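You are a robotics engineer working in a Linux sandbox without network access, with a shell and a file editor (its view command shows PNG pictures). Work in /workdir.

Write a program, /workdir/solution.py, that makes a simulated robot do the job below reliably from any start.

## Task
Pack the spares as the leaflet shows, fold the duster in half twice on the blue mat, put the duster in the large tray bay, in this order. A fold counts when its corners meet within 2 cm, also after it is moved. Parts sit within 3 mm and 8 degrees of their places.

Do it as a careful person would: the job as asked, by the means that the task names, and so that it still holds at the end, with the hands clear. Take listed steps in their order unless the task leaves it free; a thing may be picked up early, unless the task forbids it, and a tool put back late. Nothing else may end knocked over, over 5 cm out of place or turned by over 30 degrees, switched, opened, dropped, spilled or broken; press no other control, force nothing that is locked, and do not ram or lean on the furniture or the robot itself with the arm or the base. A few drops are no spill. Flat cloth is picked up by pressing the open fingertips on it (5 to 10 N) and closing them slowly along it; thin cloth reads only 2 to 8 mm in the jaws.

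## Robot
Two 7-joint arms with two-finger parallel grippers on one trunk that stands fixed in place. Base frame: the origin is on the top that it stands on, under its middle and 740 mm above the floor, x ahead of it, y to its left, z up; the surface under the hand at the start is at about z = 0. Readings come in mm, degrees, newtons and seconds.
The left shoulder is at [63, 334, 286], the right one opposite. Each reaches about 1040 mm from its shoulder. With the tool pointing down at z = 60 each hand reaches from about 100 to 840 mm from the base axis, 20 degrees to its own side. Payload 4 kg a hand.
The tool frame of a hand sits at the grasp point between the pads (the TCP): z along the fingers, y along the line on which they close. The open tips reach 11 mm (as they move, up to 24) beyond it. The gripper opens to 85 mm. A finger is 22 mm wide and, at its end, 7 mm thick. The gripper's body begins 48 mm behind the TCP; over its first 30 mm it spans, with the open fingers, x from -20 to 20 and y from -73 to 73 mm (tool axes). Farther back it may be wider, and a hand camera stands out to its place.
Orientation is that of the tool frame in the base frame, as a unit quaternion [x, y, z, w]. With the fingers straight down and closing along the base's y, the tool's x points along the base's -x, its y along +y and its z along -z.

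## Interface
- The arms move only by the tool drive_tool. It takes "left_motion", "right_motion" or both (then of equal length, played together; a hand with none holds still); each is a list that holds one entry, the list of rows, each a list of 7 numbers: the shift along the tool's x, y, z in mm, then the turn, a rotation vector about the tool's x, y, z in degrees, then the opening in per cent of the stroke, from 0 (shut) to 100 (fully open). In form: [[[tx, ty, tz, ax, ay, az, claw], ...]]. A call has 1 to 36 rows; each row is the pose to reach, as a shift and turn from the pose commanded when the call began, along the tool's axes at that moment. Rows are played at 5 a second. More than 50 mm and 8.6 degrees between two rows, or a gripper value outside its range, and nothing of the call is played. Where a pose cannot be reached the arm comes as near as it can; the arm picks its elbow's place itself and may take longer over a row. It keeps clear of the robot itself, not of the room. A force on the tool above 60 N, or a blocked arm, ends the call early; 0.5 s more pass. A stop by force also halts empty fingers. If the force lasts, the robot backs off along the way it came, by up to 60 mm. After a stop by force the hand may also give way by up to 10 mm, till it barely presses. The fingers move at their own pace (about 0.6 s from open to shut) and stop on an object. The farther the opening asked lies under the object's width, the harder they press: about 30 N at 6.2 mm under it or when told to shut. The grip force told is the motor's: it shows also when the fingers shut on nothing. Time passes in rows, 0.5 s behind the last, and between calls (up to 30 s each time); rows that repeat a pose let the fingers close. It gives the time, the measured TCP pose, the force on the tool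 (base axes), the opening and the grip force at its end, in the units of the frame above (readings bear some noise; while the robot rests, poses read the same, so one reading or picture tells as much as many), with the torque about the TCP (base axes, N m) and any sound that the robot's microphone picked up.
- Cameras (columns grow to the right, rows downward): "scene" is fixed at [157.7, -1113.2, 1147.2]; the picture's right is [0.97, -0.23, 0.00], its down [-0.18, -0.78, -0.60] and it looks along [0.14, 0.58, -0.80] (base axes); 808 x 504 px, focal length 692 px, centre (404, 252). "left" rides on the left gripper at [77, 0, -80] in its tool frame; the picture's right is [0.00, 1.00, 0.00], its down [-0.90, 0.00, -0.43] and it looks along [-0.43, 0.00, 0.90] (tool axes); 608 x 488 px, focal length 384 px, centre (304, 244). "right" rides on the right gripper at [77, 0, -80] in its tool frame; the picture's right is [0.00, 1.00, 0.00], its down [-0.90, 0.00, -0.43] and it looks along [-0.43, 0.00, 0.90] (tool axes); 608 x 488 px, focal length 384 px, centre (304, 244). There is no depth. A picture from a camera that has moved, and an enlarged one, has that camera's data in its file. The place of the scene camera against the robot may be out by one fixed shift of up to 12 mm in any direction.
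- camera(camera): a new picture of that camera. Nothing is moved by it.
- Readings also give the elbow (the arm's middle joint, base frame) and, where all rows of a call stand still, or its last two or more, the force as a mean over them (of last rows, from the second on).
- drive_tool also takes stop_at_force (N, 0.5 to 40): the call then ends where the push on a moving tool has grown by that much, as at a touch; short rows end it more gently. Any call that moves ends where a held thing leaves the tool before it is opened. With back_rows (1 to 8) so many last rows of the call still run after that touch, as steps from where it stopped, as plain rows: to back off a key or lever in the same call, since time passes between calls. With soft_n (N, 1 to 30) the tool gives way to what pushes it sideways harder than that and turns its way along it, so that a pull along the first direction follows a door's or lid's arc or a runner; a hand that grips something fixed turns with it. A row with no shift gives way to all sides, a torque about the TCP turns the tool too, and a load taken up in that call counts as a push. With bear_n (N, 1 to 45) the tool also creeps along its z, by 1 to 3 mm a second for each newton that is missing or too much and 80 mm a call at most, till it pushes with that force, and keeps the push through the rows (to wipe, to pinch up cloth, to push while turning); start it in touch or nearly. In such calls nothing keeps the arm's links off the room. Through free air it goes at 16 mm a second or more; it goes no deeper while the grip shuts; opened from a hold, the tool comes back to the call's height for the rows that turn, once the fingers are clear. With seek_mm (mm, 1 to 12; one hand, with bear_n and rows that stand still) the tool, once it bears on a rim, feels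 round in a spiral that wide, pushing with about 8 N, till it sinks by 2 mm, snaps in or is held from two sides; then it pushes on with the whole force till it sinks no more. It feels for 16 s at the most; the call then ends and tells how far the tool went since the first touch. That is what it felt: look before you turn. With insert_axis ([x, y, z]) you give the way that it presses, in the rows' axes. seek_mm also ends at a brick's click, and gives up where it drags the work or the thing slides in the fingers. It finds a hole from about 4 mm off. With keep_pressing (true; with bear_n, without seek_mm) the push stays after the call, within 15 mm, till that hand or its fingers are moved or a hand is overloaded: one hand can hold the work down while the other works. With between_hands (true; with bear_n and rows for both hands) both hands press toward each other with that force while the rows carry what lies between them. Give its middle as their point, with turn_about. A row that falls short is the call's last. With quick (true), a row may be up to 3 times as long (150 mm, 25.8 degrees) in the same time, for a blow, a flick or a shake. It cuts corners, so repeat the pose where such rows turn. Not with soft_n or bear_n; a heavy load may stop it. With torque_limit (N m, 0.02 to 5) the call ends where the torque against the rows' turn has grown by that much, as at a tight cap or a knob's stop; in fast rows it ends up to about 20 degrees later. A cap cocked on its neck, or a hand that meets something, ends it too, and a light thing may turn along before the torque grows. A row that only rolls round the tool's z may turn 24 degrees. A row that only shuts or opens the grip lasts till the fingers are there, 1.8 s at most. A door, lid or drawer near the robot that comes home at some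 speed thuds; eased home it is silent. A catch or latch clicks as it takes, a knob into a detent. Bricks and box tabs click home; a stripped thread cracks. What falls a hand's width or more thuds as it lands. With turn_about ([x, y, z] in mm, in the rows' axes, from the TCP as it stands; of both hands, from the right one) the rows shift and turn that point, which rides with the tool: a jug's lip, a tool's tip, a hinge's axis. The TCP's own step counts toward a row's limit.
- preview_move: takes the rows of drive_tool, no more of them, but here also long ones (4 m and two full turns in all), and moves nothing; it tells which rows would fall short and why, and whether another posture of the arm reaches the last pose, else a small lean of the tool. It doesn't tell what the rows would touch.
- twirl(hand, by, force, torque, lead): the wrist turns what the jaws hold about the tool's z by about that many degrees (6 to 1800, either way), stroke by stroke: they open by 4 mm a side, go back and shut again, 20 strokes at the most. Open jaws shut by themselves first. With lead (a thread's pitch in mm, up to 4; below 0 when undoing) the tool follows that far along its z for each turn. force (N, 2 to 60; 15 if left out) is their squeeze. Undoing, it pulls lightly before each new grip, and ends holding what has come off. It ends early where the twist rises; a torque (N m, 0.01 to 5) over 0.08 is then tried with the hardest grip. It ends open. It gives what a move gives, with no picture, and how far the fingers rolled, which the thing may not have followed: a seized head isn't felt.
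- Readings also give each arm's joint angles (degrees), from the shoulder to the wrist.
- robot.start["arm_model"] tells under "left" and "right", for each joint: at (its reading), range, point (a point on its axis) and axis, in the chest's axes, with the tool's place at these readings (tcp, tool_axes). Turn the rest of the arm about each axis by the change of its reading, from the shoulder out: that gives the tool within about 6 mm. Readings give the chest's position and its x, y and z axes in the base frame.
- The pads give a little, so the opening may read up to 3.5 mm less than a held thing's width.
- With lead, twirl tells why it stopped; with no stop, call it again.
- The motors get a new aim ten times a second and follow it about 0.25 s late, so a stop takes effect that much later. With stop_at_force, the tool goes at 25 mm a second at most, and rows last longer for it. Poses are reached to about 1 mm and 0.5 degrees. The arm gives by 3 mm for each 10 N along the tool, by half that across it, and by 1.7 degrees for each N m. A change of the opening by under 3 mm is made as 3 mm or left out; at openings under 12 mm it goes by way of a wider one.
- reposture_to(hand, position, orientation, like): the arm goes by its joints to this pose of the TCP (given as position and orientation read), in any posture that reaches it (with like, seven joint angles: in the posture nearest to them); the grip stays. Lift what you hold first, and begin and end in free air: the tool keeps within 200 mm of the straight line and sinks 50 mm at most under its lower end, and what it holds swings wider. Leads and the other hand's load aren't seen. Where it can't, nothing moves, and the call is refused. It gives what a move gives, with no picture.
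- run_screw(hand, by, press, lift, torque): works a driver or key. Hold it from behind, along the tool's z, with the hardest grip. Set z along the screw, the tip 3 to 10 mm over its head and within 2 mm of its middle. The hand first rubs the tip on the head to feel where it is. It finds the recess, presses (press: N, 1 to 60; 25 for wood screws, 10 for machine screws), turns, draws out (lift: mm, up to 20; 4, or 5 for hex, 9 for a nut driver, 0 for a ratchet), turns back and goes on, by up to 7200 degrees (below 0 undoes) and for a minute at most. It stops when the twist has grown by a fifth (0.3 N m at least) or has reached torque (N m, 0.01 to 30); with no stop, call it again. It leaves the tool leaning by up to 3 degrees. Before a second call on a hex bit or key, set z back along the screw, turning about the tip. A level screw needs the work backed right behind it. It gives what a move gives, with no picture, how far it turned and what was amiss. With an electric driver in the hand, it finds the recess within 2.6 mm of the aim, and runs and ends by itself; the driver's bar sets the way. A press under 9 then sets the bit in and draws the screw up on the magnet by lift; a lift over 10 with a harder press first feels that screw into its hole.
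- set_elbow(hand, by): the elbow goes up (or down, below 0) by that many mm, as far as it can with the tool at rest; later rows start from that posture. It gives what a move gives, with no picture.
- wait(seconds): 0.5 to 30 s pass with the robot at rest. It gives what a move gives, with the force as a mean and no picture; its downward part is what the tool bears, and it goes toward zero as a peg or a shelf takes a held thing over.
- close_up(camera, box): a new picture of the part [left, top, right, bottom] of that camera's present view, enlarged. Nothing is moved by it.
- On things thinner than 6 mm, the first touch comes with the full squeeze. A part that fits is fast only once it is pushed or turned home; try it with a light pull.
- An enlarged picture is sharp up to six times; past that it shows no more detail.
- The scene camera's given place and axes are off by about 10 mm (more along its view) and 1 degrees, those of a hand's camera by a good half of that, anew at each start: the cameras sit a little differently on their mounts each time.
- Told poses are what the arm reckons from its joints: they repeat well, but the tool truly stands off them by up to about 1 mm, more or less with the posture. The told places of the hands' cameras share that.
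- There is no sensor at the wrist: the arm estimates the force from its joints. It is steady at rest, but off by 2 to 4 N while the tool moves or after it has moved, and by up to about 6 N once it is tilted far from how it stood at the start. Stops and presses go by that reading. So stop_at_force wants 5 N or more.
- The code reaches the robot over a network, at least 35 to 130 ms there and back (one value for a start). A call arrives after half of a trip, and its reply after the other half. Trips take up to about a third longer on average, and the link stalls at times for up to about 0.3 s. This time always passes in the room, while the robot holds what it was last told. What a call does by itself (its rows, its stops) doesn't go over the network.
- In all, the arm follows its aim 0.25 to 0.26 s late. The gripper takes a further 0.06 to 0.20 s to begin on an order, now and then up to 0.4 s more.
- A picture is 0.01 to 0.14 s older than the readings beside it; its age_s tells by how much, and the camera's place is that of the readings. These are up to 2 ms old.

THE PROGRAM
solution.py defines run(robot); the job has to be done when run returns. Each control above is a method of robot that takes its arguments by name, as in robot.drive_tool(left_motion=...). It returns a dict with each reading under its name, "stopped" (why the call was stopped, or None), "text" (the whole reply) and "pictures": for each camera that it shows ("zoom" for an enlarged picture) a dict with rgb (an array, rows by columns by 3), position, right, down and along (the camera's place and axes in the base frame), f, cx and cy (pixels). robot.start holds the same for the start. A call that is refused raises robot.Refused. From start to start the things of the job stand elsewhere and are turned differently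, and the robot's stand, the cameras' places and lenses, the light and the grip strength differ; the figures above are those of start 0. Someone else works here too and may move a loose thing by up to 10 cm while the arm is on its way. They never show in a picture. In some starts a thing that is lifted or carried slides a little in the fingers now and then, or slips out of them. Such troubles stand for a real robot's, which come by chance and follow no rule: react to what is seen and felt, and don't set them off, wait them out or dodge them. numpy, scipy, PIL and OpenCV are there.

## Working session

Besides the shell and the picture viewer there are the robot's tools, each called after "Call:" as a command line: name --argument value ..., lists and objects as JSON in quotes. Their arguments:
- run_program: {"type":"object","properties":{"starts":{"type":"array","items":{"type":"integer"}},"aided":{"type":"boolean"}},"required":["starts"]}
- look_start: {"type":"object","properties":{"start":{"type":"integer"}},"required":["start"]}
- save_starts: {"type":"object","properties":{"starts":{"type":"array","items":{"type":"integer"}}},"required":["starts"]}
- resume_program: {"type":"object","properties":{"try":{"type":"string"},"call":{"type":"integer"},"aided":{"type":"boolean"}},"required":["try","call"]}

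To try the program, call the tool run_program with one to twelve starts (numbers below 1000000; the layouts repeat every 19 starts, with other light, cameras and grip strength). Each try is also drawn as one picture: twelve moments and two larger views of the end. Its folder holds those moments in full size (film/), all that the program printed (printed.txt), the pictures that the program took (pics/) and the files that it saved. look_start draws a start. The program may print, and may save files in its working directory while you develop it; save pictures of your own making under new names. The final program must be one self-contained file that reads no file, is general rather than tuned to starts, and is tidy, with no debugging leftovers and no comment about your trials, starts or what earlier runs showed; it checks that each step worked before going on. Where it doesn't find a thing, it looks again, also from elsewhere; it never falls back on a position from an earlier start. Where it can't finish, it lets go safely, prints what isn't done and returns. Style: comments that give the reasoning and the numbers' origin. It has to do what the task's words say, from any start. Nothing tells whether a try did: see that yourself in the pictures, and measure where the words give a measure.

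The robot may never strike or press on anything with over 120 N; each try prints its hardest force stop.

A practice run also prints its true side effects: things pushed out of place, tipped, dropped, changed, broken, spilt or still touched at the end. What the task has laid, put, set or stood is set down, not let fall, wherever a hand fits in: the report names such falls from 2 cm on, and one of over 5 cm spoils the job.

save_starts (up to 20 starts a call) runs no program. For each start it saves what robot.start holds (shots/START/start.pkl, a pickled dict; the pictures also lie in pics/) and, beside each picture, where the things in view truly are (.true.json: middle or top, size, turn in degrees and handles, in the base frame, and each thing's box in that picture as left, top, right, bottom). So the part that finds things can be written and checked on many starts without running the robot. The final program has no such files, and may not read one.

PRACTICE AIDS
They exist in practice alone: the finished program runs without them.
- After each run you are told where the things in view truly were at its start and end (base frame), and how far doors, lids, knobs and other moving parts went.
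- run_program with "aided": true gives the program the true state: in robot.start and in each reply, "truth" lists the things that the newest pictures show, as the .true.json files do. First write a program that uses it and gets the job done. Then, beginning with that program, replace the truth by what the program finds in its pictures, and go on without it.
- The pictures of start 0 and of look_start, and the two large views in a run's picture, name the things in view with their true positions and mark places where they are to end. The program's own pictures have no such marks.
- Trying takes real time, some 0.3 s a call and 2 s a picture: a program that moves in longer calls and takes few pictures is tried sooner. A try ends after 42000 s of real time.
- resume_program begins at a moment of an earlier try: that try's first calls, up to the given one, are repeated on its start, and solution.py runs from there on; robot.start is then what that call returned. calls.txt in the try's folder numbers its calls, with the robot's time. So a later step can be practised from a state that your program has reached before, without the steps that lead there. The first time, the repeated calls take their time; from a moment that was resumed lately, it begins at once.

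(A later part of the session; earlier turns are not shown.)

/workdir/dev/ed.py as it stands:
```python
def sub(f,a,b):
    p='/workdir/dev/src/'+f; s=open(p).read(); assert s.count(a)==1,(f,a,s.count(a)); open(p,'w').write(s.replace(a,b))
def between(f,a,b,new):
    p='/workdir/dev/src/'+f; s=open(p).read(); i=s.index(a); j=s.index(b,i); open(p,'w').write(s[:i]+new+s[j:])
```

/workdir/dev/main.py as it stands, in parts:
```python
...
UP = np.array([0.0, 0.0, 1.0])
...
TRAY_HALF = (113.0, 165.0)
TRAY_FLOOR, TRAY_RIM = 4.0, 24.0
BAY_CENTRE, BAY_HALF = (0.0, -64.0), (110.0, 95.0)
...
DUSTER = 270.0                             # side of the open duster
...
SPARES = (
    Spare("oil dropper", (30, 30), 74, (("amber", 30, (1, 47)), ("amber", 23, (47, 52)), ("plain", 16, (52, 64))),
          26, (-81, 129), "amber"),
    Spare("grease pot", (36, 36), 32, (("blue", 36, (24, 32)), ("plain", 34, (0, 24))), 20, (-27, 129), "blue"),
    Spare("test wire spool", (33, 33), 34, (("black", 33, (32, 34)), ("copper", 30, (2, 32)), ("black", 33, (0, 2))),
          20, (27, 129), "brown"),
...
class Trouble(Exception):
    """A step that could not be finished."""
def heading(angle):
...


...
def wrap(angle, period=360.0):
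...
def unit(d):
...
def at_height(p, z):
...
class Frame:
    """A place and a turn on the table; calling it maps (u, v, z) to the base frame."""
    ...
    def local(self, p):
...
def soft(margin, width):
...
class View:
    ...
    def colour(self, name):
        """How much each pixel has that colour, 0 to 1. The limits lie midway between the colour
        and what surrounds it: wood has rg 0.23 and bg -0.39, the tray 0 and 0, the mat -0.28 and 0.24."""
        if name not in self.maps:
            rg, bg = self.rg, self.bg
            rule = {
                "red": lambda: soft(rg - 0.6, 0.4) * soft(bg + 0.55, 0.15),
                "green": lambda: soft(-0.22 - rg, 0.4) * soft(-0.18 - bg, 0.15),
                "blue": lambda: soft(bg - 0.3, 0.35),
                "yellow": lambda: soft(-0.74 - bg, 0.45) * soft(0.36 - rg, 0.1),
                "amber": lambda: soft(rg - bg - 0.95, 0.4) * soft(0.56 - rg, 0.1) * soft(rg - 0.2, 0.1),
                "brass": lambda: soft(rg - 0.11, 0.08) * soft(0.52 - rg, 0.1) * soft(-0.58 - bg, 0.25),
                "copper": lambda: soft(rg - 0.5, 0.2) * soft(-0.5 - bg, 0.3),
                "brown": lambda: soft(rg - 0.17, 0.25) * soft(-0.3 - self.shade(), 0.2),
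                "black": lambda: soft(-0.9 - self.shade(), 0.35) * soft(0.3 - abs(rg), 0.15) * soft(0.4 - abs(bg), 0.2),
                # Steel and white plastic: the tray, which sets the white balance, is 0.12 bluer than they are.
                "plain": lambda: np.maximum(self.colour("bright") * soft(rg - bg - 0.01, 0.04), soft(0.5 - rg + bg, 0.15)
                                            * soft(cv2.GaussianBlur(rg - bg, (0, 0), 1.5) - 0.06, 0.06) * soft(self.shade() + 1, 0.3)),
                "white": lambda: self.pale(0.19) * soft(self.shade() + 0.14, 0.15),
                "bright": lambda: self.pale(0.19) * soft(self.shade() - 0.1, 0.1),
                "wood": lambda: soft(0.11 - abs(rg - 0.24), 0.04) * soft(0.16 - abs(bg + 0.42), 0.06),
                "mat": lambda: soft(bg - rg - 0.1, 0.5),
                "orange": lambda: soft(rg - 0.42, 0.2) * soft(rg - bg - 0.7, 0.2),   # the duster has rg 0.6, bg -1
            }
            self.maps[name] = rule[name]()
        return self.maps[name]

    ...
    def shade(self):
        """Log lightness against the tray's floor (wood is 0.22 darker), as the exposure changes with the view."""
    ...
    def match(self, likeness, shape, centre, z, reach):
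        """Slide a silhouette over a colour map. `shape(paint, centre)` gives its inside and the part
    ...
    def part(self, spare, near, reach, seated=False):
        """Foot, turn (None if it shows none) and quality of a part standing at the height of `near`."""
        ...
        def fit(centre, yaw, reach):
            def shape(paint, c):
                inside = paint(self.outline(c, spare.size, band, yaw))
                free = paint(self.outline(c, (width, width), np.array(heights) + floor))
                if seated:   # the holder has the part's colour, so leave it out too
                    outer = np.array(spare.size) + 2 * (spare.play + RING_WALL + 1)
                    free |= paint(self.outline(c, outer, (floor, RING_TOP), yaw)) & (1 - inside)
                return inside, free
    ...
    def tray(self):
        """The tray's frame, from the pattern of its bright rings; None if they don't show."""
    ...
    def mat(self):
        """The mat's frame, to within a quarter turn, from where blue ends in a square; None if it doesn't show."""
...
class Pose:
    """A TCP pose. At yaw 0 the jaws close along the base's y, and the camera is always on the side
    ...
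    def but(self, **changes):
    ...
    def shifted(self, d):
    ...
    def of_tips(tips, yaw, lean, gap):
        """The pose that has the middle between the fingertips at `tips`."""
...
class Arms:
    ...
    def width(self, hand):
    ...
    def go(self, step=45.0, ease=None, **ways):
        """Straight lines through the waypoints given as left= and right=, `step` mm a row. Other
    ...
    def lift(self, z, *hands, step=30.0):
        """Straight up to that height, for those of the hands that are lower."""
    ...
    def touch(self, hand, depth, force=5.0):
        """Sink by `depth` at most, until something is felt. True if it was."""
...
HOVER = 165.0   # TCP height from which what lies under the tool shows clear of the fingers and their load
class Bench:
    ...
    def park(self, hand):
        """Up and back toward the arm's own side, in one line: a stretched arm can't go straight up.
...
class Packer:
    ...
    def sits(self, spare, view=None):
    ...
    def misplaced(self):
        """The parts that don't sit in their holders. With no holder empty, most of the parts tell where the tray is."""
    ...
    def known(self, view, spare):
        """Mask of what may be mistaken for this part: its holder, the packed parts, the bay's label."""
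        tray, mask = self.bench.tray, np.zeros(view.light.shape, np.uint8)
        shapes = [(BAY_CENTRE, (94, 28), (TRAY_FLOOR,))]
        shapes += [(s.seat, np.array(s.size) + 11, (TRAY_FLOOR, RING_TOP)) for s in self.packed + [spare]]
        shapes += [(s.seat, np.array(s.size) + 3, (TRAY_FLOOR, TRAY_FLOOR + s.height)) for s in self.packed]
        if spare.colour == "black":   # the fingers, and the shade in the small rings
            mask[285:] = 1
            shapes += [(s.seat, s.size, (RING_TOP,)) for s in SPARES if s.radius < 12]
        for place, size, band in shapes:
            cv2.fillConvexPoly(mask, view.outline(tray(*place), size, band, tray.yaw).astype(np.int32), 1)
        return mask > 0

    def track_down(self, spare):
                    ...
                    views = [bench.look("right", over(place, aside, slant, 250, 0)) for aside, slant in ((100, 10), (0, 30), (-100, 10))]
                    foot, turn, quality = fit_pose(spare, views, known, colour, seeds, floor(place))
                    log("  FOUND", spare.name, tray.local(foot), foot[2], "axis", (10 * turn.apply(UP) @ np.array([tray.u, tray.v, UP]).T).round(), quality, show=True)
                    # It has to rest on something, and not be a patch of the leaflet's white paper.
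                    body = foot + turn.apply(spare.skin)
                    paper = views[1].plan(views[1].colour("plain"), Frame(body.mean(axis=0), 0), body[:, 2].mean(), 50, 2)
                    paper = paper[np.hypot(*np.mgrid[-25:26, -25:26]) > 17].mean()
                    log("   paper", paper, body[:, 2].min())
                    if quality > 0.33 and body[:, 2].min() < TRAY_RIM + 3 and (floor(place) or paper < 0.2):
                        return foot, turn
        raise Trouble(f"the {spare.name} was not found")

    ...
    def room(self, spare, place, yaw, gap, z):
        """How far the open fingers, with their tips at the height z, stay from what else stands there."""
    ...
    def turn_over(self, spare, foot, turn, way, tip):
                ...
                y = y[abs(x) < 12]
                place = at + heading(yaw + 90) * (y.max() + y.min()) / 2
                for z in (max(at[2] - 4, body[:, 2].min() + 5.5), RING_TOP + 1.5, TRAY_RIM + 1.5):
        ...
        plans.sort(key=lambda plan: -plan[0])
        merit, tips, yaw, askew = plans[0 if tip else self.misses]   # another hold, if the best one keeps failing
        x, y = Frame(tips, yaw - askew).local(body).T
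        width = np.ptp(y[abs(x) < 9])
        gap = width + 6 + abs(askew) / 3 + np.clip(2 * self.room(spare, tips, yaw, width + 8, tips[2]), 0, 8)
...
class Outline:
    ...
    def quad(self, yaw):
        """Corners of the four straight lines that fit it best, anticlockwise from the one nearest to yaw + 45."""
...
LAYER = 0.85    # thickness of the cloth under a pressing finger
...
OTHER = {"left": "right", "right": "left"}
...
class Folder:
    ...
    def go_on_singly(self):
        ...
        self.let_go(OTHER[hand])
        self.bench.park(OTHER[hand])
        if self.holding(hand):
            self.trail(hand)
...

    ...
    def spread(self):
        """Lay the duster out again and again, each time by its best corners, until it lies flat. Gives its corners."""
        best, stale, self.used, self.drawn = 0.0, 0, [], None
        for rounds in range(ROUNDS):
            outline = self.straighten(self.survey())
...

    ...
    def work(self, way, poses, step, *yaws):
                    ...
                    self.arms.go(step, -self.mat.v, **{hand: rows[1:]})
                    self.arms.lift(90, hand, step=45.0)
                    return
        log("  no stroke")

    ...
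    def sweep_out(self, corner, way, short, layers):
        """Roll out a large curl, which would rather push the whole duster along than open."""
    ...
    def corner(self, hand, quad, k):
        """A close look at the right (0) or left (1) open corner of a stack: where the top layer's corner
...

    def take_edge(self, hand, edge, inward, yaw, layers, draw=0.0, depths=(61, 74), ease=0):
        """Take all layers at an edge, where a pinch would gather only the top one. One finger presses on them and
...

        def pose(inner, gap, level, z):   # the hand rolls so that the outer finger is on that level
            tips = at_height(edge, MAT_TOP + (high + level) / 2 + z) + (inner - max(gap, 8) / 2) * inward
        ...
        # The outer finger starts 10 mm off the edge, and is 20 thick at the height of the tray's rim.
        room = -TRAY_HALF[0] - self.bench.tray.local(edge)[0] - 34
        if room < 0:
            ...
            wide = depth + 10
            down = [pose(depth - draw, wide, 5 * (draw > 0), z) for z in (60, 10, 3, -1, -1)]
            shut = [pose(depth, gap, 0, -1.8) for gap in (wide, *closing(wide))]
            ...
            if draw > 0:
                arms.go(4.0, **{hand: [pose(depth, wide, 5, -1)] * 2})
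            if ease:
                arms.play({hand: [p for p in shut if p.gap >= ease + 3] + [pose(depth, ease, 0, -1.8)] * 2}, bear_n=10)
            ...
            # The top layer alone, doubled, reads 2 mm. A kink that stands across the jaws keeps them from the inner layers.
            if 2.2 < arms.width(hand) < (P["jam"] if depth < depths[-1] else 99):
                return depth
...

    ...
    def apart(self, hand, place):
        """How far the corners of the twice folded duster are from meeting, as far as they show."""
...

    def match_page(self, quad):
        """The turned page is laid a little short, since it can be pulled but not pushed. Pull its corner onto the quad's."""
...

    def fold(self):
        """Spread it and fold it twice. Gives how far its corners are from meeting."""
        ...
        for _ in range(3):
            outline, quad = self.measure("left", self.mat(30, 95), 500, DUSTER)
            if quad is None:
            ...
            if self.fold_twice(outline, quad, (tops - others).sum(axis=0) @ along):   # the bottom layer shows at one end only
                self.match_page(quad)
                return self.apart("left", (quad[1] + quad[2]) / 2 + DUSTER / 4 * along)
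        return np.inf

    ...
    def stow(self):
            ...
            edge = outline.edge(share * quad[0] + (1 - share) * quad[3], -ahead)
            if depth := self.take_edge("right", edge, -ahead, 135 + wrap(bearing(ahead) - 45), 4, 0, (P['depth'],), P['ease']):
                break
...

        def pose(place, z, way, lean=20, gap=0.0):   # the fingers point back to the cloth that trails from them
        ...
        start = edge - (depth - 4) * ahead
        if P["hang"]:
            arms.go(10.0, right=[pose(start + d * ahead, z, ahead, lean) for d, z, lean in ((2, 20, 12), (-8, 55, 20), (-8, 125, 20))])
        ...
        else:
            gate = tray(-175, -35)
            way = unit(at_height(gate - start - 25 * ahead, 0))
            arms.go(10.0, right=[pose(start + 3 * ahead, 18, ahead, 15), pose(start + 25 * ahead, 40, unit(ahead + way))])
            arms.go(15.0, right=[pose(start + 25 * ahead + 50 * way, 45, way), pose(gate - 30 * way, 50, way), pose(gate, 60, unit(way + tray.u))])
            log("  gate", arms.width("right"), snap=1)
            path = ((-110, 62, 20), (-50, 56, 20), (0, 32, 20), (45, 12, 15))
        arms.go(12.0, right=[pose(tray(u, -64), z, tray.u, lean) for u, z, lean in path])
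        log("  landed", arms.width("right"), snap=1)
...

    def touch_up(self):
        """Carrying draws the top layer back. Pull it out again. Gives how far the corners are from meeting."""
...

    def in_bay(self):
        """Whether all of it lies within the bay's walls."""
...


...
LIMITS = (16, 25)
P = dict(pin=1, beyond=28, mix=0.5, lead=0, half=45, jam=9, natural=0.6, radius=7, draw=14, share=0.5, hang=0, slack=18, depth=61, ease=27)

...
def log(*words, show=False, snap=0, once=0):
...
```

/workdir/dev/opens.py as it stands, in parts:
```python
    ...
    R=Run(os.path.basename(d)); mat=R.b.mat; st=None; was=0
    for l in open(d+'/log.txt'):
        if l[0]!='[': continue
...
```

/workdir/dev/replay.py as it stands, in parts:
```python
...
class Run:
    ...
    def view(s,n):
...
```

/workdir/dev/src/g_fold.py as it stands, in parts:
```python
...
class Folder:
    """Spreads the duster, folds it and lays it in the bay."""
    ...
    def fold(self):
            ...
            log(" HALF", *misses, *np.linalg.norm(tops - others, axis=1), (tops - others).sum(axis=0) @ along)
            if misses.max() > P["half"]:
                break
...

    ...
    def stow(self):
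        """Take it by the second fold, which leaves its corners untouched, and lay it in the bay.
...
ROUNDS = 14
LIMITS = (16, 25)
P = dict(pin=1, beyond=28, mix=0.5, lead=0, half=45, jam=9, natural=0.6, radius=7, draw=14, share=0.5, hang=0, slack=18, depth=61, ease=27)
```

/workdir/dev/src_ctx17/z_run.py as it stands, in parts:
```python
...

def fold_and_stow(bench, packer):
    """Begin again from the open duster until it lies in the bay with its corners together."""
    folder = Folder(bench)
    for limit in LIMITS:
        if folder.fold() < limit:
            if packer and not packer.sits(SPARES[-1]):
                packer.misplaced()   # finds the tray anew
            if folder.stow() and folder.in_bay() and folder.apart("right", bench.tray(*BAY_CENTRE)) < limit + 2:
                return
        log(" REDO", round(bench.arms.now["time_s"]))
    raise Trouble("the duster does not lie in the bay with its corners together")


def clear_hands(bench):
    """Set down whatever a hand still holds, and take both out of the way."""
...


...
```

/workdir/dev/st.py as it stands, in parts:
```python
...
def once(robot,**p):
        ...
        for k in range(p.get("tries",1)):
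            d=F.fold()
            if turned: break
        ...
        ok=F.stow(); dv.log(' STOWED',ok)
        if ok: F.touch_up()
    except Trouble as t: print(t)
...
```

View /workdir/tmp/m.png

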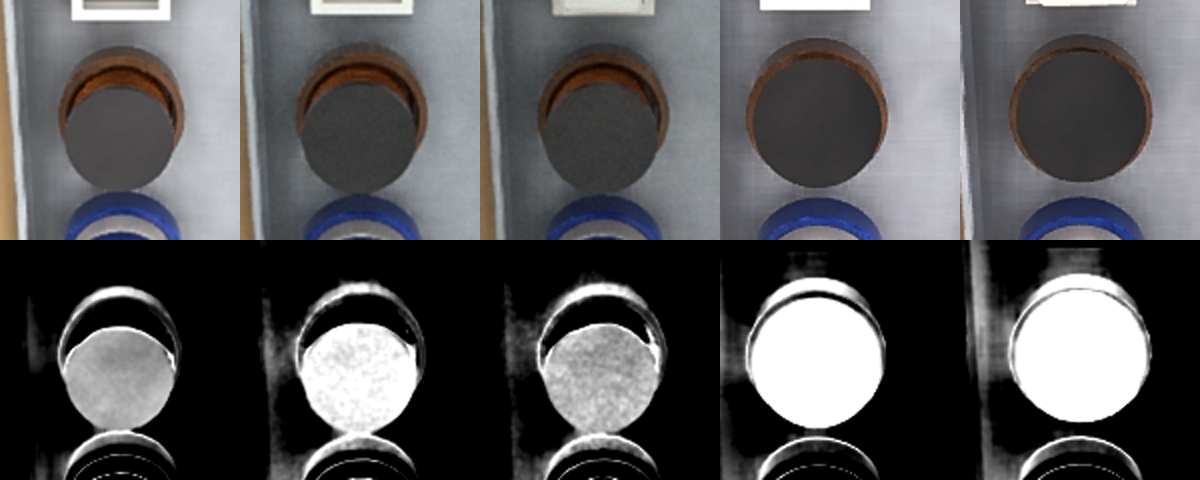

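```bash
cd /workdir; cat > tmp/a.py <<'E'
import sys; sys.path.insert(0,'dev')
from replay import *
import collections
res=collections.defaultdict(list)
for d in sorted(glob.glob('runs/190_*')+glob.glob('runs/156_*')):
    R=Run(os.path.basename(d)); seen=set()
    for l in open(d+'/log.txt'):
        m=re.match(r'\[(\d+)\]\s+in seat (test wire spool|spare sensor)',l)
        if not m: continue
        sp=[s for s in SPARES if s.name==m.group(2)][0]; c=int(m.group(1))
        if any(f'[{c}]' in x and 'MISPL' in x for x in open(d+'/log.txt')): c-=2*(7-SPARES.index(sp))
        if c in seen: continue
        seen.add(c); v=R.view(c); tray=R.b.tray; out=[]
        for th,w in ((-.9,.35),(-.8,.3),(-.72,.3)):
            v.maps['black']=soft(th - v.shade(), w) * soft(0.3 - abs(v.rg), 0.15) * soft(0.4 - abs(v.bg), 0.2)
            foot,_,q=v.part(sp,tray(*sp.seat,4),8,True); out.append('%4.1f %.2f'%(np.linalg.norm(tray.local(foot)-sp.seat),q))
        res[sp.name].append(f'{d[5:8]}/{d.split("start")[1]}:{c} '+' | '.join(out))
for k,v in res.items():
    print(k)
    for i in range(0,len(v),3): print('    '.join(x.ljust(47) for x in v[i:i+3]))
E
python3 tmp/a.py; for n in 48 54; do echo == $n; awk '/drag|pair/{on=1} on' runs/190_start$n/log.txt | grep -Ev "truth|pinched|taut| held" | sed 's/  */ /g' | cut -c1-125; done
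```

```text
== 48
[245] drag left [ 2.9 58.4] 55.99
[255] tail [ 51.3 110.8] 159.23 0
[270] flat? 0.44 [210.8 245.7 243.1 154. ] [ 6. 49.5 0.9 4.5] 21.83
[277] pair 2.51 0.85 0.03 0 0 [-10.4 39.4] [146.6 185.2] 184 150 0
[293] flat? 0.72 [199.1 287.5 224.7 216. ] [ 5.1 3.7 22.2 10.4] 31.05
[294] pair 2.75 0.76 0.86 0 0 [-86. 184.4] [-59.4 -35.8] 50 56 17
[311] flat? 1.01 [275.3 268.1 270.3 278. ] [ 2.1 3.8 7.7 10.2] 10.8
[316] rolled 10.17 166,190,4 -111,190,4 -107,-71,5 164,-79,9 |384
[317] !! left hand out of reach, approached as far as the arm can: row 2 (row 2: the arm would meet the other arm; short by 1
[317] !! short ('l', [31.0, -195.0, -297.0])
[319] !! left hand out of reach, approached as far as the arm can: row 1 (row 1: the arm would meet the other arm; short by 4
[319] !! short ('l', [58.0, -156.0, -317.0])
[320] flat? 0.65 [271.9 133. 290. 230.2] [32.5 0. 14. 8.6] 19.01
[321] pair 2.24 0.28 0.76 0 0 [-93. 49.2] [116.4 118.6] 153 153 0
[339] flat? 0.62 [265.6 143.8 279.8 214.6] [15.1 3.2 20.2 4. ] 20.4
[340] drag left [111.8 37.6] 169.19
[350] tail [113.7 97.8] 150.26 0
[357] singly left 2.2
[365] tail [125.4 93.1] 155.01 0
[381] flat? 0.42 [358.5 201.4 95.3 166.8] [16.9 23.1 12.7 5.8] 15.45
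[394] drag left [21.3 35.2] 135.5
[403] flat? 0.42 [357.8 203. 85.8 183.1] [19.8 31.7 1.6 3.9] 16.23
[404] drag left [121.7 96. ] 66.35
[414] tail [ 70.1 105.9] 159.7 0
[429] flat? 0.68 [323.9 283.7 275.4 95. ] [ 7.1 32.8 1.3 33.6] 39.44
[430] pair 2.86 0.83 0.67 0 30 [-37. -13.9] [132.5 86.8] 164 177 1
[446] flat? 0.97 [271.3 266.7 262.1 278.7] [ 2.9 6.3 3.9 34.6] 24.38
[451] smoothed 155,192,4 -116,190,4 -109,-71,9 132,-59,11 |372
[453] flat? 0.97 [271.1 266.6 264.5 277.2] [ 2.3 6. 5.1 34.3] 23.45
[459] rolled 34.32 183,162,4 -86,163,4 -87,-93,8 156,-83,9 |372
[460] !! left hand out of reach, approached as far as the arm can: row 1 (row 1: the arm would meet the robot's body; short b
[460] !! short ('l', [34.0, -218.0, -335.0])
[462] !! left hand out of reach, approached as far as the arm can: row 1 (row 1: the arm would meet the robot's body; short b
[462] !! short ('l', [60.0, -139.0, -355.0])
[463] flat? 0.56 [368.7 214.8 173.4 191.8] [32.6 81.2 9.5 15.6] 30.58
[476] pair 2.21 0.81 0.46 0 0 [-98.5 -24.1] [-28.3 187. ] 209 203 0
== 54
[264] drag left [ 2.6 59. ] 57.04
[274] tail [ 34.5 115.7] 157.59 0
[289] flat? 0.45 [193.2 262.8 250.2 187.2] [ 0.8 64.9 1.1 2.8] 24.75
[296] pair 2.84 0.87 0.56 0 30 [-17. 37.7] [134.6 172.3] 183 174 0
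[309] flat? 0.52 [171.3 242.5 268.9 214.9] [ 6.3 47.4 1.2 13.1] 25.67
[310] pair 1.58 0.7 0.54 0 30 [-20.3 37.9] [131.8 168.7] 178 173 0
[320] singly left 2
[327] tail [99.5 81.2] 104.11 6.5
[340] flat? 0.3 [253.7 94.9 254.4 164.9] [ 0.4 4.9 5.2 58.3] 24.66
[341] drag left [79.5 63.7] 57.59
[351] tail [39.6 63.8] 58.08 6
[366] flat? 0.47 [311.7 163.6 173. 178.6] [38.4 15.6 9.6 35.7] 33.09
[373] drag left [24. 65.3] 151.29
[382] flat? 0.47 [284. 168.7 183.3 170.5] [24.8 14.1 12.7 42.9] 37.39
[383] drag left [-24.4 66.6] 99.59
[393] tail [ 36.7 190.4] 100.33 0
[408] flat? 0.44 [343. 220.4 66.3 206.4] [ 8.5 68.1 2.9 0.2] 28.88
[421] pair 2.92 0.67 0.71 0 0 [-27.5 45.2] [114.1 188. ] 199 173 0
[436] flat? 0.99 [272.8 276.9 260.4 271.3] [ 6.3 9.5 13.1 8.5] 10.41
[441] rolled 9.5 -105,189,6 167,188,4 165,-66,26 -78,-71,4 |372
[446] rolled 13.15 -105,189,6 167,188,4 165,-66,26 -83,-77,4 |372
[447] ?? cannot fall short: row 1, 2, 3, 4 (row 1: the arm would meet the robot's body; short by 75.0 mm and 28.0 degrees; an
[448] ?? cannot fall short: row 1, 2, 3, 4 (row 1: the arm would meet the other arm; short by 64.0 mm and 25.0 degrees; no cl
[449] ?? cannot fall short: row 1, 2, 3, 4 (row 1: the arm would meet the robot's body; short by 75.0 mm and 14.0 degrees; an
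[456] rolled 8.49 -105,189,6 167,188,4 168,-77,4 -83,-77,4 |381
[459] flat? 1 [272.1 277.6 261.9 271.2] [ 6.6 8.4 12.5 1.2] 8.3
[465] untucked 12.52 -106,186,6 164,186,4 168,-78,4 -75,-55,4 |381
[467] flat? 1 [273. 277.4 268. 269.6] [ 7. 7.6 24.2 0.4] 16.82
[473] rolled 24.21 -134,152,6 133,155,4 135,-115,4 -83,-74,4 |379
[475] flat? 0.99 [271.5 273.3 270.4 272.1] [ 5.8 8.1 34.4 4.2] 24.05
[476] pair 3.23 0.76 0.87 0 30 [-111.6 143.8] [ 82.7 149.3] 141 133 0
[492] flat? 0.99 [268. 266.1 274.2 280.2] [13. 4.8 26. 6.4] 18.23
[497] smoothed -142,160,5 121,164,4 115,-109,4 -102,-69,7 |372
[499] flat? 0.98 [272.7 267.3 262.8 276.7] [10.7 7.4 31. 4.9] 21.61
[504] rolled 10.66 -142,160,5 124,166,4 115,-109,4 -102,-69,7 |372
[510] rolled 30.98 -146,157,5 119,160,7 115,-110,4 -115,-79,7 |373
[512] flat? 0.99 [268.6 273. 273.4 273.3] [ 5.6 5. 36.6 4.6] 24.31
[518] untucked 36.6 -152,152,5 114,154,6 110,-113,4 -128,-93,4 |373
[520] flat? 1 [269.8 276.5 272.6 270.6] [ 6.2 5.5 26.8 2.9] 17.58
[526] rolled 26.81 -167,137,4 99,144,7 98,-118,18 -134,-94,4 |368
[528] flat? 0.98 [259.5 277.8 278.7 266.1] [ 5.3 3.3 34.9 3.3] 22.65
[529] pair 3.13 0.87 0.86 30 0 [-120.6 131. ] [ 73.9 133.6] 140 135 0Traceback (most recent call last):
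  File "/workdir/tmp/a.py", line 13, in <module>
    seen.add(c); v=R.view(c); tray=R.b.tray; out=[]
                   ~~~~~~^^^
  File "/workdir/dev/replay.py", line 21, in view
    f=[f for k,f in zip(s.nums,s.files) if k<=n and f[-8:] in ("left.png","ight.png")][-1]; h='left' if 'left' in f[-9:] else 'right'
      ~~~~~~~~~~~~~~~~~~~~~~~~~~~~~~~~~~~~~~~~~~~~~~~~~~~~~~~~~~~~~~~~~~~~~~~~~~~~~~~~^^^^
IndexError: list index out of range
```

```bash
cd /workdir; awk '$1>=309 && $1<=322 || $1>=450 && $1<=466' runs/190_start48/joints.txt | cut -c1-130; sed -i "s/+glob.glob('runs\/156_\*')//" tmp/a.py; python3 tmp/a.py; grep -c "short (" runs/186_*/log.txt runs/190_*/log.txt runs/177_*/log.txt | grep -v ":0"
```

```text
309 29 -154 130 : 82 36 -19 93 14 53 -60 | 420 -469 330 : -18 10 4 91 -0 79 -23
310 133 -79 445 : 70 8 -19 74 11 89 -43 | 420 -469 330 : -18 11 4 90 -1 79 -23
313 181 -312 54 : 76 61 -8 53 7 66 -82 | 420 -469 330 : -18 11 4 90 -1 79 -23
314 180 -344 53 : 78 66 -7 41 6 73 -81 | 420 -469 330 : -18 11 4 90 -1 79 -23
315 180 -344 90 : 78 64 -7 38 6 77 -81 | 420 -469 330 : -18 11 4 90 -1 79 -23
317 175 -306 149 : 59 76 -92 51 81 99 -103 | 420 -469 330 : -18 11 4 90 -1 79 -23
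319 174 -306 148 : 59 76 -92 51 81 99 -103 | 420 -469 330 : -18 11 4 90 -1 79 -23
322 139 -41 220 : 31 63 -106 104 59 97 -97 | 310 -212 222 : 8 2 -18 122 0 56 -71
450 176 -289 89 : 59 62 -50 63 46 70 -104 | 419 -469 326 : -37 12 -20 90 4 79 -27
452 140 -104 445 : 39 25 -77 69 36 98 -62 | 419 -469 326 : -37 12 -20 90 4 79 -27
455 177 -257 52 : 58 63 -49 69 47 67 -106 | 419 -469 326 : -37 12 -20 90 4 79 -27
456 176 -324 30 : 65 71 -46 49 46 73 -99 | 419 -469 326 : -37 12 -20 90 4 79 -27
457 176 -337 52 : 67 72 -48 43 46 78 -97 | 419 -469 326 : -37 12 -20 90 4 79 -27
458 175 -336 88 : 67 69 -48 41 44 82 -96 | 419 -469 326 : -37 12 -20 90 4 79 -27
460 174 -322 110 : 66 66 -48 47 44 81 -95 | 419 -469 326 : -37 12 -20 90 4 79 -27
462 174 -322 111 : 66 66 -48 46 44 81 -95 | 419 -469 326 : -37 12 -20 90 4 79 -27
465 224 -211 54 : 45 66 -61 78 58 70 -32 | 419 -469 326 : -37 12 -20 90 4 79 -27
466 179 -219 53 : 49 65 -62 79 58 70 -38 | 419 -469 326 : -37 12 -20 90 4 79 -27
test wire spool
190/44:110  3.0 0.70 |  3.3 0.81 |  3.6 0.79       190/44:216  1.5 0.72 |  1.9 0.82 |  2.3 0.80       190/45:173  4.0 0.48 |  3.4 0.74 |  3.4 0.75   
190/45:177  4.0 0.49 |  3.2 0.75 |  3.3 0.76       190/45:197  3.5 0.45 |  1.8 0.73 |  2.2 0.75       190/45:218  2.2 0.48 |  1.9 0.76 |  2.0 0.77   
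190/45:328  3.5 0.48 |  1.7 0.76 |  2.0 0.76       190/45:342  2.2 0.50 |  1.9 0.77 |  2.1 0.77       190/45:348  3.5 0.48 |  1.6 0.75 |  1.9 0.75   
190/45:362  1.3 0.49 |  1.5 0.76 |  1.9 0.75       190/45:368  3.3 0.50 |  1.5 0.77 |  1.7 0.77       190/46:94  7.9 0.17 |  3.4 0.20 |  3.5 0.25    
190/46:124  1.0 0.85 |  1.1 0.83 |  1.3 0.78       190/47:94  2.1 0.79 |  2.7 0.77 |  3.2 0.73        190/47:107 15.5 0.38 | 10.5 0.50 | 10.2 0.51   
190/47:212  2.0 0.77 |  2.8 0.75 |  5.4 0.73       190/48:95  8.1 0.91 |  8.0 0.85 |  7.9 0.78        190/48:206  4.5 0.95 |  4.3 0.90 |  4.2 0.82   
190/48:220  4.7 0.96 |  4.6 0.92 |  4.5 0.83       190/49:237  1.9 0.65 |  1.9 0.82 |  2.1 0.79       190/49:350  2.5 0.65 |  2.5 0.80 |  2.9 0.78   
190/50:94  0.4 0.85 |  0.3 0.79 |  0.9 0.72        190/50:199  0.7 0.80 |  2.0 0.77 |  2.3 0.73       190/51:97  0.8 0.71 |  0.9 0.71 |  4.7 0.68    
190/51:285  4.9 0.47 |  1.0 0.70 |  4.5 0.70       190/51:299  5.4 0.48 |  5.1 0.70 |  5.1 0.70       190/52:91  7.3 0.16 |  7.9 0.18 |  3.9 0.20    
190/52:119  1.5 0.70 |  1.8 0.77 |  2.2 0.75       190/52:228  1.8 0.78 |  2.2 0.77 |  2.8 0.75       190/53:98  0.7 0.74 |  0.9 0.74 |  1.1 0.72    
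190/53:208  1.5 0.77 |  2.0 0.73 |  4.3 0.69       190/54:112  4.6 0.16 |  4.6 0.19 |  3.2 0.18       190/54:140  1.8 0.61 |  1.8 0.83 |  2.0 0.81   
190/54:250  2.1 0.69 |  2.4 0.77 |  3.4 0.75       190/55:96  4.5 0.16 |  5.1 0.18 |  5.4 0.22        190/55:125  7.2 0.78 |  7.6 0.76 |  8.9 0.74   
190/55:138  1.1 0.28 |  9.4 0.42 |  8.8 0.52       190/55:246  1.1 0.78 |  1.7 0.74 |  4.8 0.72   
spare sensor
190/44:149  0.5 0.81 |  0.5 0.84 |  0.6 0.87       190/44:220  0.4 0.80 |  0.4 0.83 |  0.4 0.85       190/45:261  0.1 0.66 |  0.1 0.82 |  0.2 0.84   
190/45:332  0.2 0.71 |  0.2 0.83 |  0.2 0.85       190/45:352  0.0 0.69 |  0.0 0.82 |  0.1 0.84       190/45:372  0.1 0.67 |  0.1 0.82 |  0.3 0.85   
190/46:167  0.6 0.83 |  0.6 0.84 |  0.6 0.86       190/47:141  1.3 0.79 |  1.3 0.83 |  1.4 0.86       190/47:216  1.6 0.78 |  1.6 0.82 |  1.6 0.85   
190/48:139  1.3 0.83 |  1.3 0.85 |  1.4 0.87       190/48:210  0.9 0.83 |  0.9 0.85 |  1.0 0.87       190/49:280  0.1 0.79 |  0.2 0.85 |  0.2 0.87   
190/49:354  0.0 0.80 |  0.1 0.84 |  0.2 0.86       190/50:133  0.5 0.84 |  0.6 0.86 |  0.7 0.88       190/50:203  0.6 0.83 |  0.6 0.86 |  0.7 0.87   
190/51:219  1.3 0.68 |  1.2 0.83 |  1.3 0.85       190/51:289  1.1 0.68 |  1.1 0.82 |  1.2 0.85       190/52:161  0.9 0.82 |  0.9 0.84 |  0.9 0.86   
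190/52:232  0.5 0.83 |  0.4 0.85 |  0.4 0.87       190/53:140  0.2 0.83 |  0.2 0.85 |  0.4 0.87       190/53:212  0.1 0.84 |  0.1 0.87 |  0.1 0.89   
190/54:182  0.9 0.81 |  0.9 0.85 |  1.1 0.87       190/54:254  0.9 0.84 |  0.9 0.86 |  1.0 0.88       190/55:171  7.1 0.81 |  7.2 0.83 |  7.3 0.85   
190/55:250  0.3 0.83 |  0.3 0.86 |  0.3 0.87   
runs/186_start29/log.txt:1
runs/186_start31/log.txt:2
runs/186_start32/log.txt:2
runs/186_start34/log.txt:4
runs/186_start35/log.txt:7
runs/186_start38/log.txt:4
runs/186_start43/log.txt:2
runs/190_start45/log.txt:1
runs/190_start48/log.txt:4
runs/190_start55/log.txt:1
runs/177_start28/log.txt:1
runs/177_start30/log.txt:1
runs/177_start31/log.txt:1
runs/177_start35/log.txt:2
runs/177_start43/log.txt:2
```

```bash
cd /workdir; cat > tmp/e.py <<'E'
import sys; sys.path.insert(0,'dev')
from ed import *
sub('b_see.py','''soft(-0.9 - self.shade(), 0.35) * soft(0.3 - abs(rg), 0.15) * soft(0.4 - abs(bg), 0.2),''','''soft(-0.8 - self.shade(), 0.3) * soft(0.22 - abs(rg - 0.03), 0.12) * soft(0.3 - abs(bg), 0.15),''')
sub('b_see.py','''                if seated:   # the holder has the part's colour, so leave it out too''','''                if seated and spare.holder != "brown":   # the holder has the part's colour, so leave it out too''')
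# packing
sub('e_pack.py','''its holder, the packed parts, the bay's label."""''','''its holder, the other parts, the bay's label."""''')
sub('e_pack.py','''        if spare.colour == "black":   # the fingers''','''        shapes += [(tray.local(foot), np.array(s.size) + 4, (0, s.height)) for s, (foot, _) in self.loose.items()]
        if spare.colour == "black":   # the fingers''')
sub('e_pack.py','''                    if quality > 0.33 and body''','''                    least = 0.2 if np.linalg.norm(tray.local(foot) - spare.seat) < 10 else 0.33   # its holder hides much of it
                    if quality > least and body''')
sub('e_pack.py','''        x, y = Frame(tips, yaw - askew).local(body).T
''','''        if merit < -4 and not tip and body[:, 2].min() < TRAY_FLOOR + 4:
            return self.rake(spare, body, way)
        x, y = Frame(tips, yaw - askew).local(body).T
''')
s=open('dev/src/e_pack.py').read()
s+='''
    def rake(self, spare, body, way):
        """No finger fits beside the lying part: press on it and draw it along its axis, to where there is most room."""
        arms, yaw = self.arms, 135 + wrap(way - 135, 180)
        top = Pose.of_tips(at_height(body.mean(axis=0), body[:, 2].max()), yaw, 0 * UP, 0.0)
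        shift = max((35 * heading(way + k) for k in (0, 180, 30, 150, 210, 330)), key=lambda d: sum(
            self.room(spare, top.place + t * d, yaw, gap, TRAY_FLOOR) for t in (0.5, 1, 1.5) for gap in (0, spare.size[1] + 6)))
        log("  RAKE", spare.name, shift, show=True)
        arms.go(right=[top.but(place=at_height(top.place, HOVER)), top.shifted(35 * UP)])
        if arms.touch("right", 41):
            arms.go(4.0, right=arms.aim["right"].shifted(shift), bear_n=4)
        arms.lift(HOVER, "right")
'''
open('dev/src/e_pack.py','w').write(s)
# cloth
g='g_fold.py'
sub(g,'''                    self.arms.lift(90, hand, step=45.0)
''','''                    # On the near side the hand is under the other arm, and has to come out before it can rise.
                    above = rows[-1].shifted(45 * UP)
                    self.arms.go(**{hand: [above, above.shifted(max(70 - self.mat.local(above.place)[1], 0) * self.mat.v)]})
''')
sub(g,'''        best, stale, self.used, self.drawn = 0.0, 0, [], None
''','''        best, stale, self.used, self.drawn = 1.0, 2, [], None   # heaped or folded, it is first hung from one hand
''')
between(g,'    def take_edge(','        def pose(inner, gap, level, z):','''    def take_edge(self, hand, edge, inward, yaw, layers, draw=0.0, ease=0):
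        """Take all layers at an edge, where a pinch would gather only the top one. One finger presses on them and
        draws the top layer inward by `draw`. Then the other comes down on the mat and shoves the edge up to the
        first. Gives how far from the edge they are held, or None."""
        arms, high, depths = self.arms, LAYER * layers, P["depths"]

''')
between(g,'        room = -TRAY_HALF[0]','        self.bench.park(OTHER[hand])\n        for depth','''        if self.bench.tray.local(edge)[0] > -TRAY_HALF[0] - 34:
            return None
''')
sub(g,'''down = [pose(depth - draw, wide, 5 * (draw > 0), z) for''','''down = [pose(depth - draw, wide - draw, 5 * (draw > 0), z) for''')
sub(g,'''                arms.go(4.0, **{hand: [pose(depth, wide, 5, -1)] * 2})
''','''                arms.go(**{hand: [pose(depth - d, wide - d, 5, -1) for d in (*np.arange(draw, 3, -4), 0, 0)]})
''')
sub(g,'''(P["jam"] if depth < depths[-1] else 99)''','''(P["jam"] if depth != depths[-1] else 99)''')
between(g,'    def match_page(','    def fold(self):','')
sub(g,'''                self.match_page(quad)
''','''                if (short := (self.corner("left", quad, 1)[0] - quad[1]) @ along) > 32:   # its hem still lies curled back
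                    self.sweep_out(0.9 * quad[1] + 0.1 * quad[2], -along, short / 2, 4)
''')
sub(g,'''self.mat(30, 95), 500, DUSTER)''','''self.mat(30, 95), 500, DUSTER + 6)''')
between(g,'    def touch_up(','    def in_bay(','')
sub(g,'''4, 0, (P['depth'],), P['ease'])''','''4, 0, P['ease'])''')
between(g,'        if P["hang"]:','        arms.go(12.0, right=[pose(tray(u, -64)','''        gate = tray(-175, -35)
        way = unit(at_height(gate - start - 25 * ahead, 0))
        arms.go(10.0, right=[pose(start + 3 * ahead, 18, ahead, 15), pose(start + 25 * ahead, 40, unit(ahead + way))])
        arms.go(15.0, right=[pose(start + 25 * ahead + 50 * way, 45, way), pose(gate - 30 * way, 50, way), pose(gate, 60, unit(way + tray.u))])
        log("  gate", arms.width("right"), snap=1)
        path = ((-110, 62, 20), (-50, 56, 20), (0, 32, 20), (45, 12, 15))
''')
between(g,'P = dict(',')\n','''P = dict(beyond=28, mix=0.5, half=45, jam=7.5, natural=0.6, radius=7, draw=19, share=0.5, slack=18, depths=(61, 74, 67), ease=27''')
s=open('dev/st.py').read()
s=s.replace("if ok: F.touch_up()","if ok: F.apart('right',b.tray(*BAY_CENTRE)); dv.log(' IN BAY',F.in_bay())")
open('dev/st.py','w').write(s)
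E
python3 tmp/e.py; bash dev/build.sh; python3 -m pyflakes dev/main.py; cat > tmp/a.py <<'E'
import sys; sys.path.insert(0,'dev')
from replay import *
import collections
res=collections.defaultdict(list)
for d in sorted(glob.glob('runs/190_*')):
    R=Run(os.path.basename(d)); seen=set()
    for l in open(d+'/log.txt'):
        m=re.match(r'\[(\d+)\]\s+in seat (test wire spool|spare sensor)',l)
        if not m: continue
        sp=[s for s in SPARES if s.name==m.group(2)][0]; c=int(m.group(1))
        if any(f'[{c}]' in x and 'MISPL' in x for x in open(d+'/log.txt')): c-=2*(7-SPARES.index(sp))
        if c in seen: continue
        seen.add(c); v=R.view(c); tray=R.b.tray
        foot,_,q=v.part(sp,tray(*sp.seat,4),8,True)
        res[sp.name].append(f'{d.split("start")[1]}:{c} %.1f %.2f'%(np.linalg.norm(tray.local(foot)-sp.seat),q))
    for l in open(d+'/log.txt'):
        m=re.match(r'\[(\d+)\]\s+(test wire spool|spare sensor) seen .* None (\S+)',l)
        if m:
            sp=[s for s in SPARES if s.name==m.group(2)][0]; c=int(m.group(1)); v=R.view(c)
            p=[x for x in open(d+'/joints.txt') if int(x.split()[0])<c][-1].split('|')[1].split()[:2]
            res['seen'].append('%s>%.2f'%(m.group(3),v.part(sp,np.array([float(p[0]),float(p[1]),0]),10)[2]))
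for k,v in res.items(): print(k,' | '.join(v))
E
python3 tmp/a.py
```

```text
test wire spool 44:110 1.8 0.86 | 44:216 0.6 0.87 | 45:173 0.8 0.83 | 45:177 0.8 0.84 | 45:197 0.7 0.81 | 45:218 0.7 0.81 | 45:328 0.8 0.84 | 45:342 0.8 0.85 | 45:348 0.7 0.84 | 45:362 0.8 0.84 | 45:368 0.7 0.84 | 46:94 6.8 0.16 | 46:124 0.9 0.86 | 47:94 1.3 0.83 | 47:107 2.0 0.45 | 47:212 1.2 0.80 | 48:95 8.8 0.57 | 48:206 5.4 0.54 | 48:220 5.5 0.54 | 49:237 0.4 0.87 | 49:350 0.7 0.88 | 50:94 0.8 0.85 | 50:199 0.5 0.82 | 51:97 0.8 0.82 | 51:285 0.6 0.81 | 51:299 0.3 0.78 | 52:91 6.5 0.15 | 52:119 0.9 0.87 | 52:228 0.9 0.87 | 53:98 0.2 0.85 | 53:208 0.8 0.84 | 54:112 5.8 0.15 | 54:140 0.8 0.89 | 54:250 0.9 0.86 | 55:96 4.6 0.17 | 55:125 6.6 0.83 | 55:138 3.0 0.50 | 55:246 0.6 0.82
spare sensor 44:149 0.5 0.84 | 44:220 0.4 0.83 | 45:261 0.1 0.82 | 45:332 0.2 0.83 | 45:352 0.0 0.82 | 45:372 0.1 0.82 | 46:167 0.6 0.84 | 47:141 1.3 0.83 | 47:216 1.6 0.82 | 48:139 1.3 0.85 | 48:210 0.9 0.85 | 49:280 0.2 0.85 | 49:354 0.1 0.84 | 50:133 0.6 0.86 | 50:203 0.6 0.86 | 51:219 1.2 0.83 | 51:289 1.1 0.82 | 52:161 0.9 0.84 | 52:232 0.4 0.85 | 53:140 0.2 0.85 | 53:212 0.1 0.87 | 54:182 0.9 0.85 | 54:254 0.9 0.86 | 55:171 7.2 0.83 | 55:250 0.3 0.86
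seen 0.94>0.94 | 0.96>0.95 | 0.79>0.78 | 0.78>0.72 | 0.78>0.94 | 0.75>0.81 | 0.67>0.76 | 0.79>0.75 | 0.95>0.95 | 0.93>0.96 | 0.95>0.95 | 0.96>0.96 | 0.82>0.75 | 0.81>0.74 | 0.92>0.94 | 0.88>0.95 | 0.76>0.75 | 0.79>0.76 | 0.92>0.96 | 0.82>0.96 | 0.8>0.77 | 0.81>0.72 | 0.93>0.95 | 0.94>0.96 | 0.81>0.76 | 0.77>0.73 | 0.76>0.95 | 0.8>0.96 | 0.82>0.78 | 0.75>0.73 | 0.88>0.95 | 0.81>0.84 | 0.55>0.73 | 0.59>0.69 | 0.95>0.94 | 0.95>0.94 | 0.95>0.94 | 0.95>0.94 | 0.79>0.74 | 0.8>0.73 | 0.96>0.96 | 0.92>0.96 | 0.8>0.75 | 0.8>0.73 | 0.89>0.96 | 0.95>0.96 | 0.91>0.90 | 0.74>0.72 | 0.81>0.76 | 0.82>0.75 | 0.95>0.95 | 0.94>0.96 | 0.95>0.95 | 0.96>0.95 | 0.8>0.75 | 0.81>0.74
python3.13: No module named pyflakes
```

```bash
cd /workdir; cat > tmp/e.py <<'E'
import sys; sys.path.insert(0,'dev')
from ed import *
g='g_fold.py'
between('z_run.py','def fold_and_stow','def clear_hands','''def fold_and_stow(bench, packer):
    """Begin again from the open duster until it lies in the bay with its corners together."""
    folder = Folder(bench)
    for on_mat, in_bay in LIMITS:
        if folder.fold(on_mat) < on_mat:
            if packer and not packer.sits(SPARES[-1]):
                packer.misplaced()   # finds the tray anew
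            if folder.stow() and folder.in_bay() and folder.apart("right", bench.tray(*BAY_CENTRE)) < in_bay:
                return
        log(" REDO", round(bench.arms.now["time_s"]))
    raise Trouble("the duster does not lie in the bay with its corners together")


''')
sub(g,'def fold(self):','def fold(self, limit):')
sub(g,'''if misses.max() > P["half"]:''','''if np.linalg.norm(tops - others, axis=1).max() > min(limit, P["half"]):''')
sub(g,'LIMITS = (16, 25)','LIMITS = ((30, 19), (45, 19))')
sub(g,'half=45','half=21')
s=open('dev/st.py').read()
s=s.replace("d=F.fold()","d=F.fold(45)")
open('dev/st.py','w').write(s)
E
python3 tmp/e.py; bash dev/build.sh; sed -n '/def take_edge/,/def fold_twice/p;/    def fold(self/,/^def astride/p' dev/src/g_fold.py
```

```text
    def take_edge(self, hand, edge, inward, yaw, layers, draw=0.0, ease=0):
        """Take all layers at an edge, where a pinch would gather only the top one. One finger presses on them and
        draws the top layer inward by `draw`. Then the other comes down on the mat and shoves the edge up to the
        first. Gives how far from the edge they are held, or None."""
        arms, high, depths = self.arms, LAYER * layers, P["depths"]

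        def pose(inner, gap, level, z):   # the hand rolls so that the outer finger is on that level
            tips = at_height(edge, MAT_TOP + (high + level) / 2 + z) + (inner - max(gap, 8) / 2) * inward
            return Pose.of_tips(tips, yaw, np.degrees((high - level) / (max(gap, 14) + 7)) * inward, gap)
        # The outer finger starts 10 mm off the edge, and is 20 thick at the height of the tray's rim.
        if self.bench.tray.local(edge)[0] > -TRAY_HALF[0] - 34:
            return None
        self.bench.park(OTHER[hand])
        for depth in depths:   # enough for the layers to arch up between the fingers
            wide = depth + 10
            down = [pose(depth - draw, wide - draw, 5 * (draw > 0), z) for z in (60, 10, 3, -1, -1)]
            shut = [pose(depth, gap, 0, -1.8) for gap in (wide, *closing(wide))]
            if not arms.can({hand: [down[0], down[-1], shut[-1]]}):
                log("  no take")
                return None
            arms.go(**{hand: down[0]})
            arms.go(8.0, **{hand: down[1:]})
            if draw > 0:
                arms.go(**{hand: [pose(depth - d, wide - d, 5, -1) for d in (*np.arange(draw, 3, -4), 0, 0)]})
            if ease:
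                arms.play({hand: [p for p in shut if p.gap >= ease + 3] + [pose(depth, ease, 0, -1.8)] * 2}, bear_n=10)
                log("  arched", snap=1)
                arms.play({hand: [pose(depth - P["mix"] * (ease - max(gap, 8)), gap, 0, z) for gap, z in
                                  ((ease, 1), (ease, 3), (ease - 4, 4), ((ease + 9) / 2, 5), (13, 5), (0, 5), (0, 5), (0, 5))]})
            else:
                arms.play({hand: shut}, bear_n=10)
            arms.go(3.0, **{hand: [arms.aim[hand].but(gap=0.0).shifted(4 * UP)] * 5})
            log("  taken", depth, draw, arms.width(hand), snap=1)
            # The top layer alone, doubled, reads 2 mm. A kink that stands across the jaws keeps them from the inner layers.
            if 2.2 < arms.width(hand) < (P["jam"] if depth != depths[-1] else 99):
                return depth
            arms.go(**{hand: [pose(depth, gap, 0, 0) for gap in (14, 25, 40, 55, wide)]})
            arms.lift(110, hand)
            draw = 0.0
        return None

    def fold_twice(self, outline, quad, shift):
    def fold(self, limit):
        """Spread it and fold it twice. Gives how far its corners are from meeting."""
        self.fold_once(self.spread())
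        self.sure = []
        for _ in range(3):
            outline, quad = self.measure("left", self.mat(30, 95), 500, DUSTER + 6)
            if quad is None:
                break
            tops, others = map(np.array, zip(*(self.corner("left", quad, k) for k in (0, 1))))
            along, misses = unit(quad[0] - quad[1]), np.linalg.norm((tops - quad[:2])[:, :2], axis=1)
            log(" HALF", *misses, *np.linalg.norm(tops - others, axis=1), (tops - others).sum(axis=0) @ along)
            if np.linalg.norm(tops - others, axis=1).max() > min(limit, P["half"]):
                break
            if self.fold_twice(outline, quad, (tops - others).sum(axis=0) @ along):   # the bottom layer shows at one end only
                if (short := (self.corner("left", quad, 1)[0] - quad[1]) @ along) > 32:   # its hem still lies curled back
                    self.sweep_out(0.9 * quad[1] + 0.1 * quad[2], -along, short / 2, 4)
                return self.apart("left", (quad[1] + quad[2]) / 2 + DUSTER / 4 * along)
        return np.inf

    # ---- putting away

    def stow(self):
        """Take it by the second fold, which leaves its corners untouched, and lay it in the bay.
        False if it wasn't got hold of."""
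        arms, tray, share = self.arms, self.bench.tray, P["share"]
        for _ in range(2):
            outline, quad = self.measure("left", self.mat(-45, 110), 330, DUSTER / 2 + 3)
            if quad is None:
                return False
            ahead = unit(quad[0] + quad[3] - quad[1] - quad[2])
            edge = outline.edge(share * quad[0] + (1 - share) * quad[3], -ahead)
            if depth := self.take_edge("right", edge, -ahead, 135 + wrap(bearing(ahead) - 45), 4, 0, P['ease']):
                break
        else:
            return False

        def pose(place, z, way, lean=20, gap=0.0):   # the fingers point back to the cloth that trails from them
            return Pose.of_tips(at_height(place, z), 135 + wrap(bearing(way) - 45), -lean * way, gap)
        start = edge - (depth - 4) * ahead
        gate = tray(-175, -35)
        way = unit(at_height(gate - start - 25 * ahead, 0))
        arms.go(10.0, right=[pose(start + 3 * ahead, 18, ahead, 15), pose(start + 25 * ahead, 40, unit(ahead + way))])
        arms.go(15.0, right=[pose(start + 25 * ahead + 50 * way, 45, way), pose(gate - 30 * way, 50, way), pose(gate, 60, unit(way + tray.u))])
        log("  gate", arms.width("right"), snap=1)
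        path = ((-110, 62, 20), (-50, 56, 20), (0, 32, 20), (45, 12, 15))
        arms.go(12.0, right=[pose(tray(u, -64), z, tray.u, lean) for u, z, lean in path])
        log("  landed", arms.width("right"), snap=1)
        arms.jaws(3, right=40.0)
        arms.lift(120, "right")
        log("  opened", snap=1)
        self.pat(tray(25, -64), tray(60, -64), 3, 6)
        return True

    def in_bay(self):
        """Whether all of it lies within the bay's walls."""
        tray = self.bench.tray
        outline = self.view_of("right", tray(*BAY_CENTRE), 330)
        return outline.area > 0 and np.all(abs(tray.local(outline.points) - BAY_CENTRE) < BAY_HALF)


def astride(pin, way, yaw, gap, above):
```

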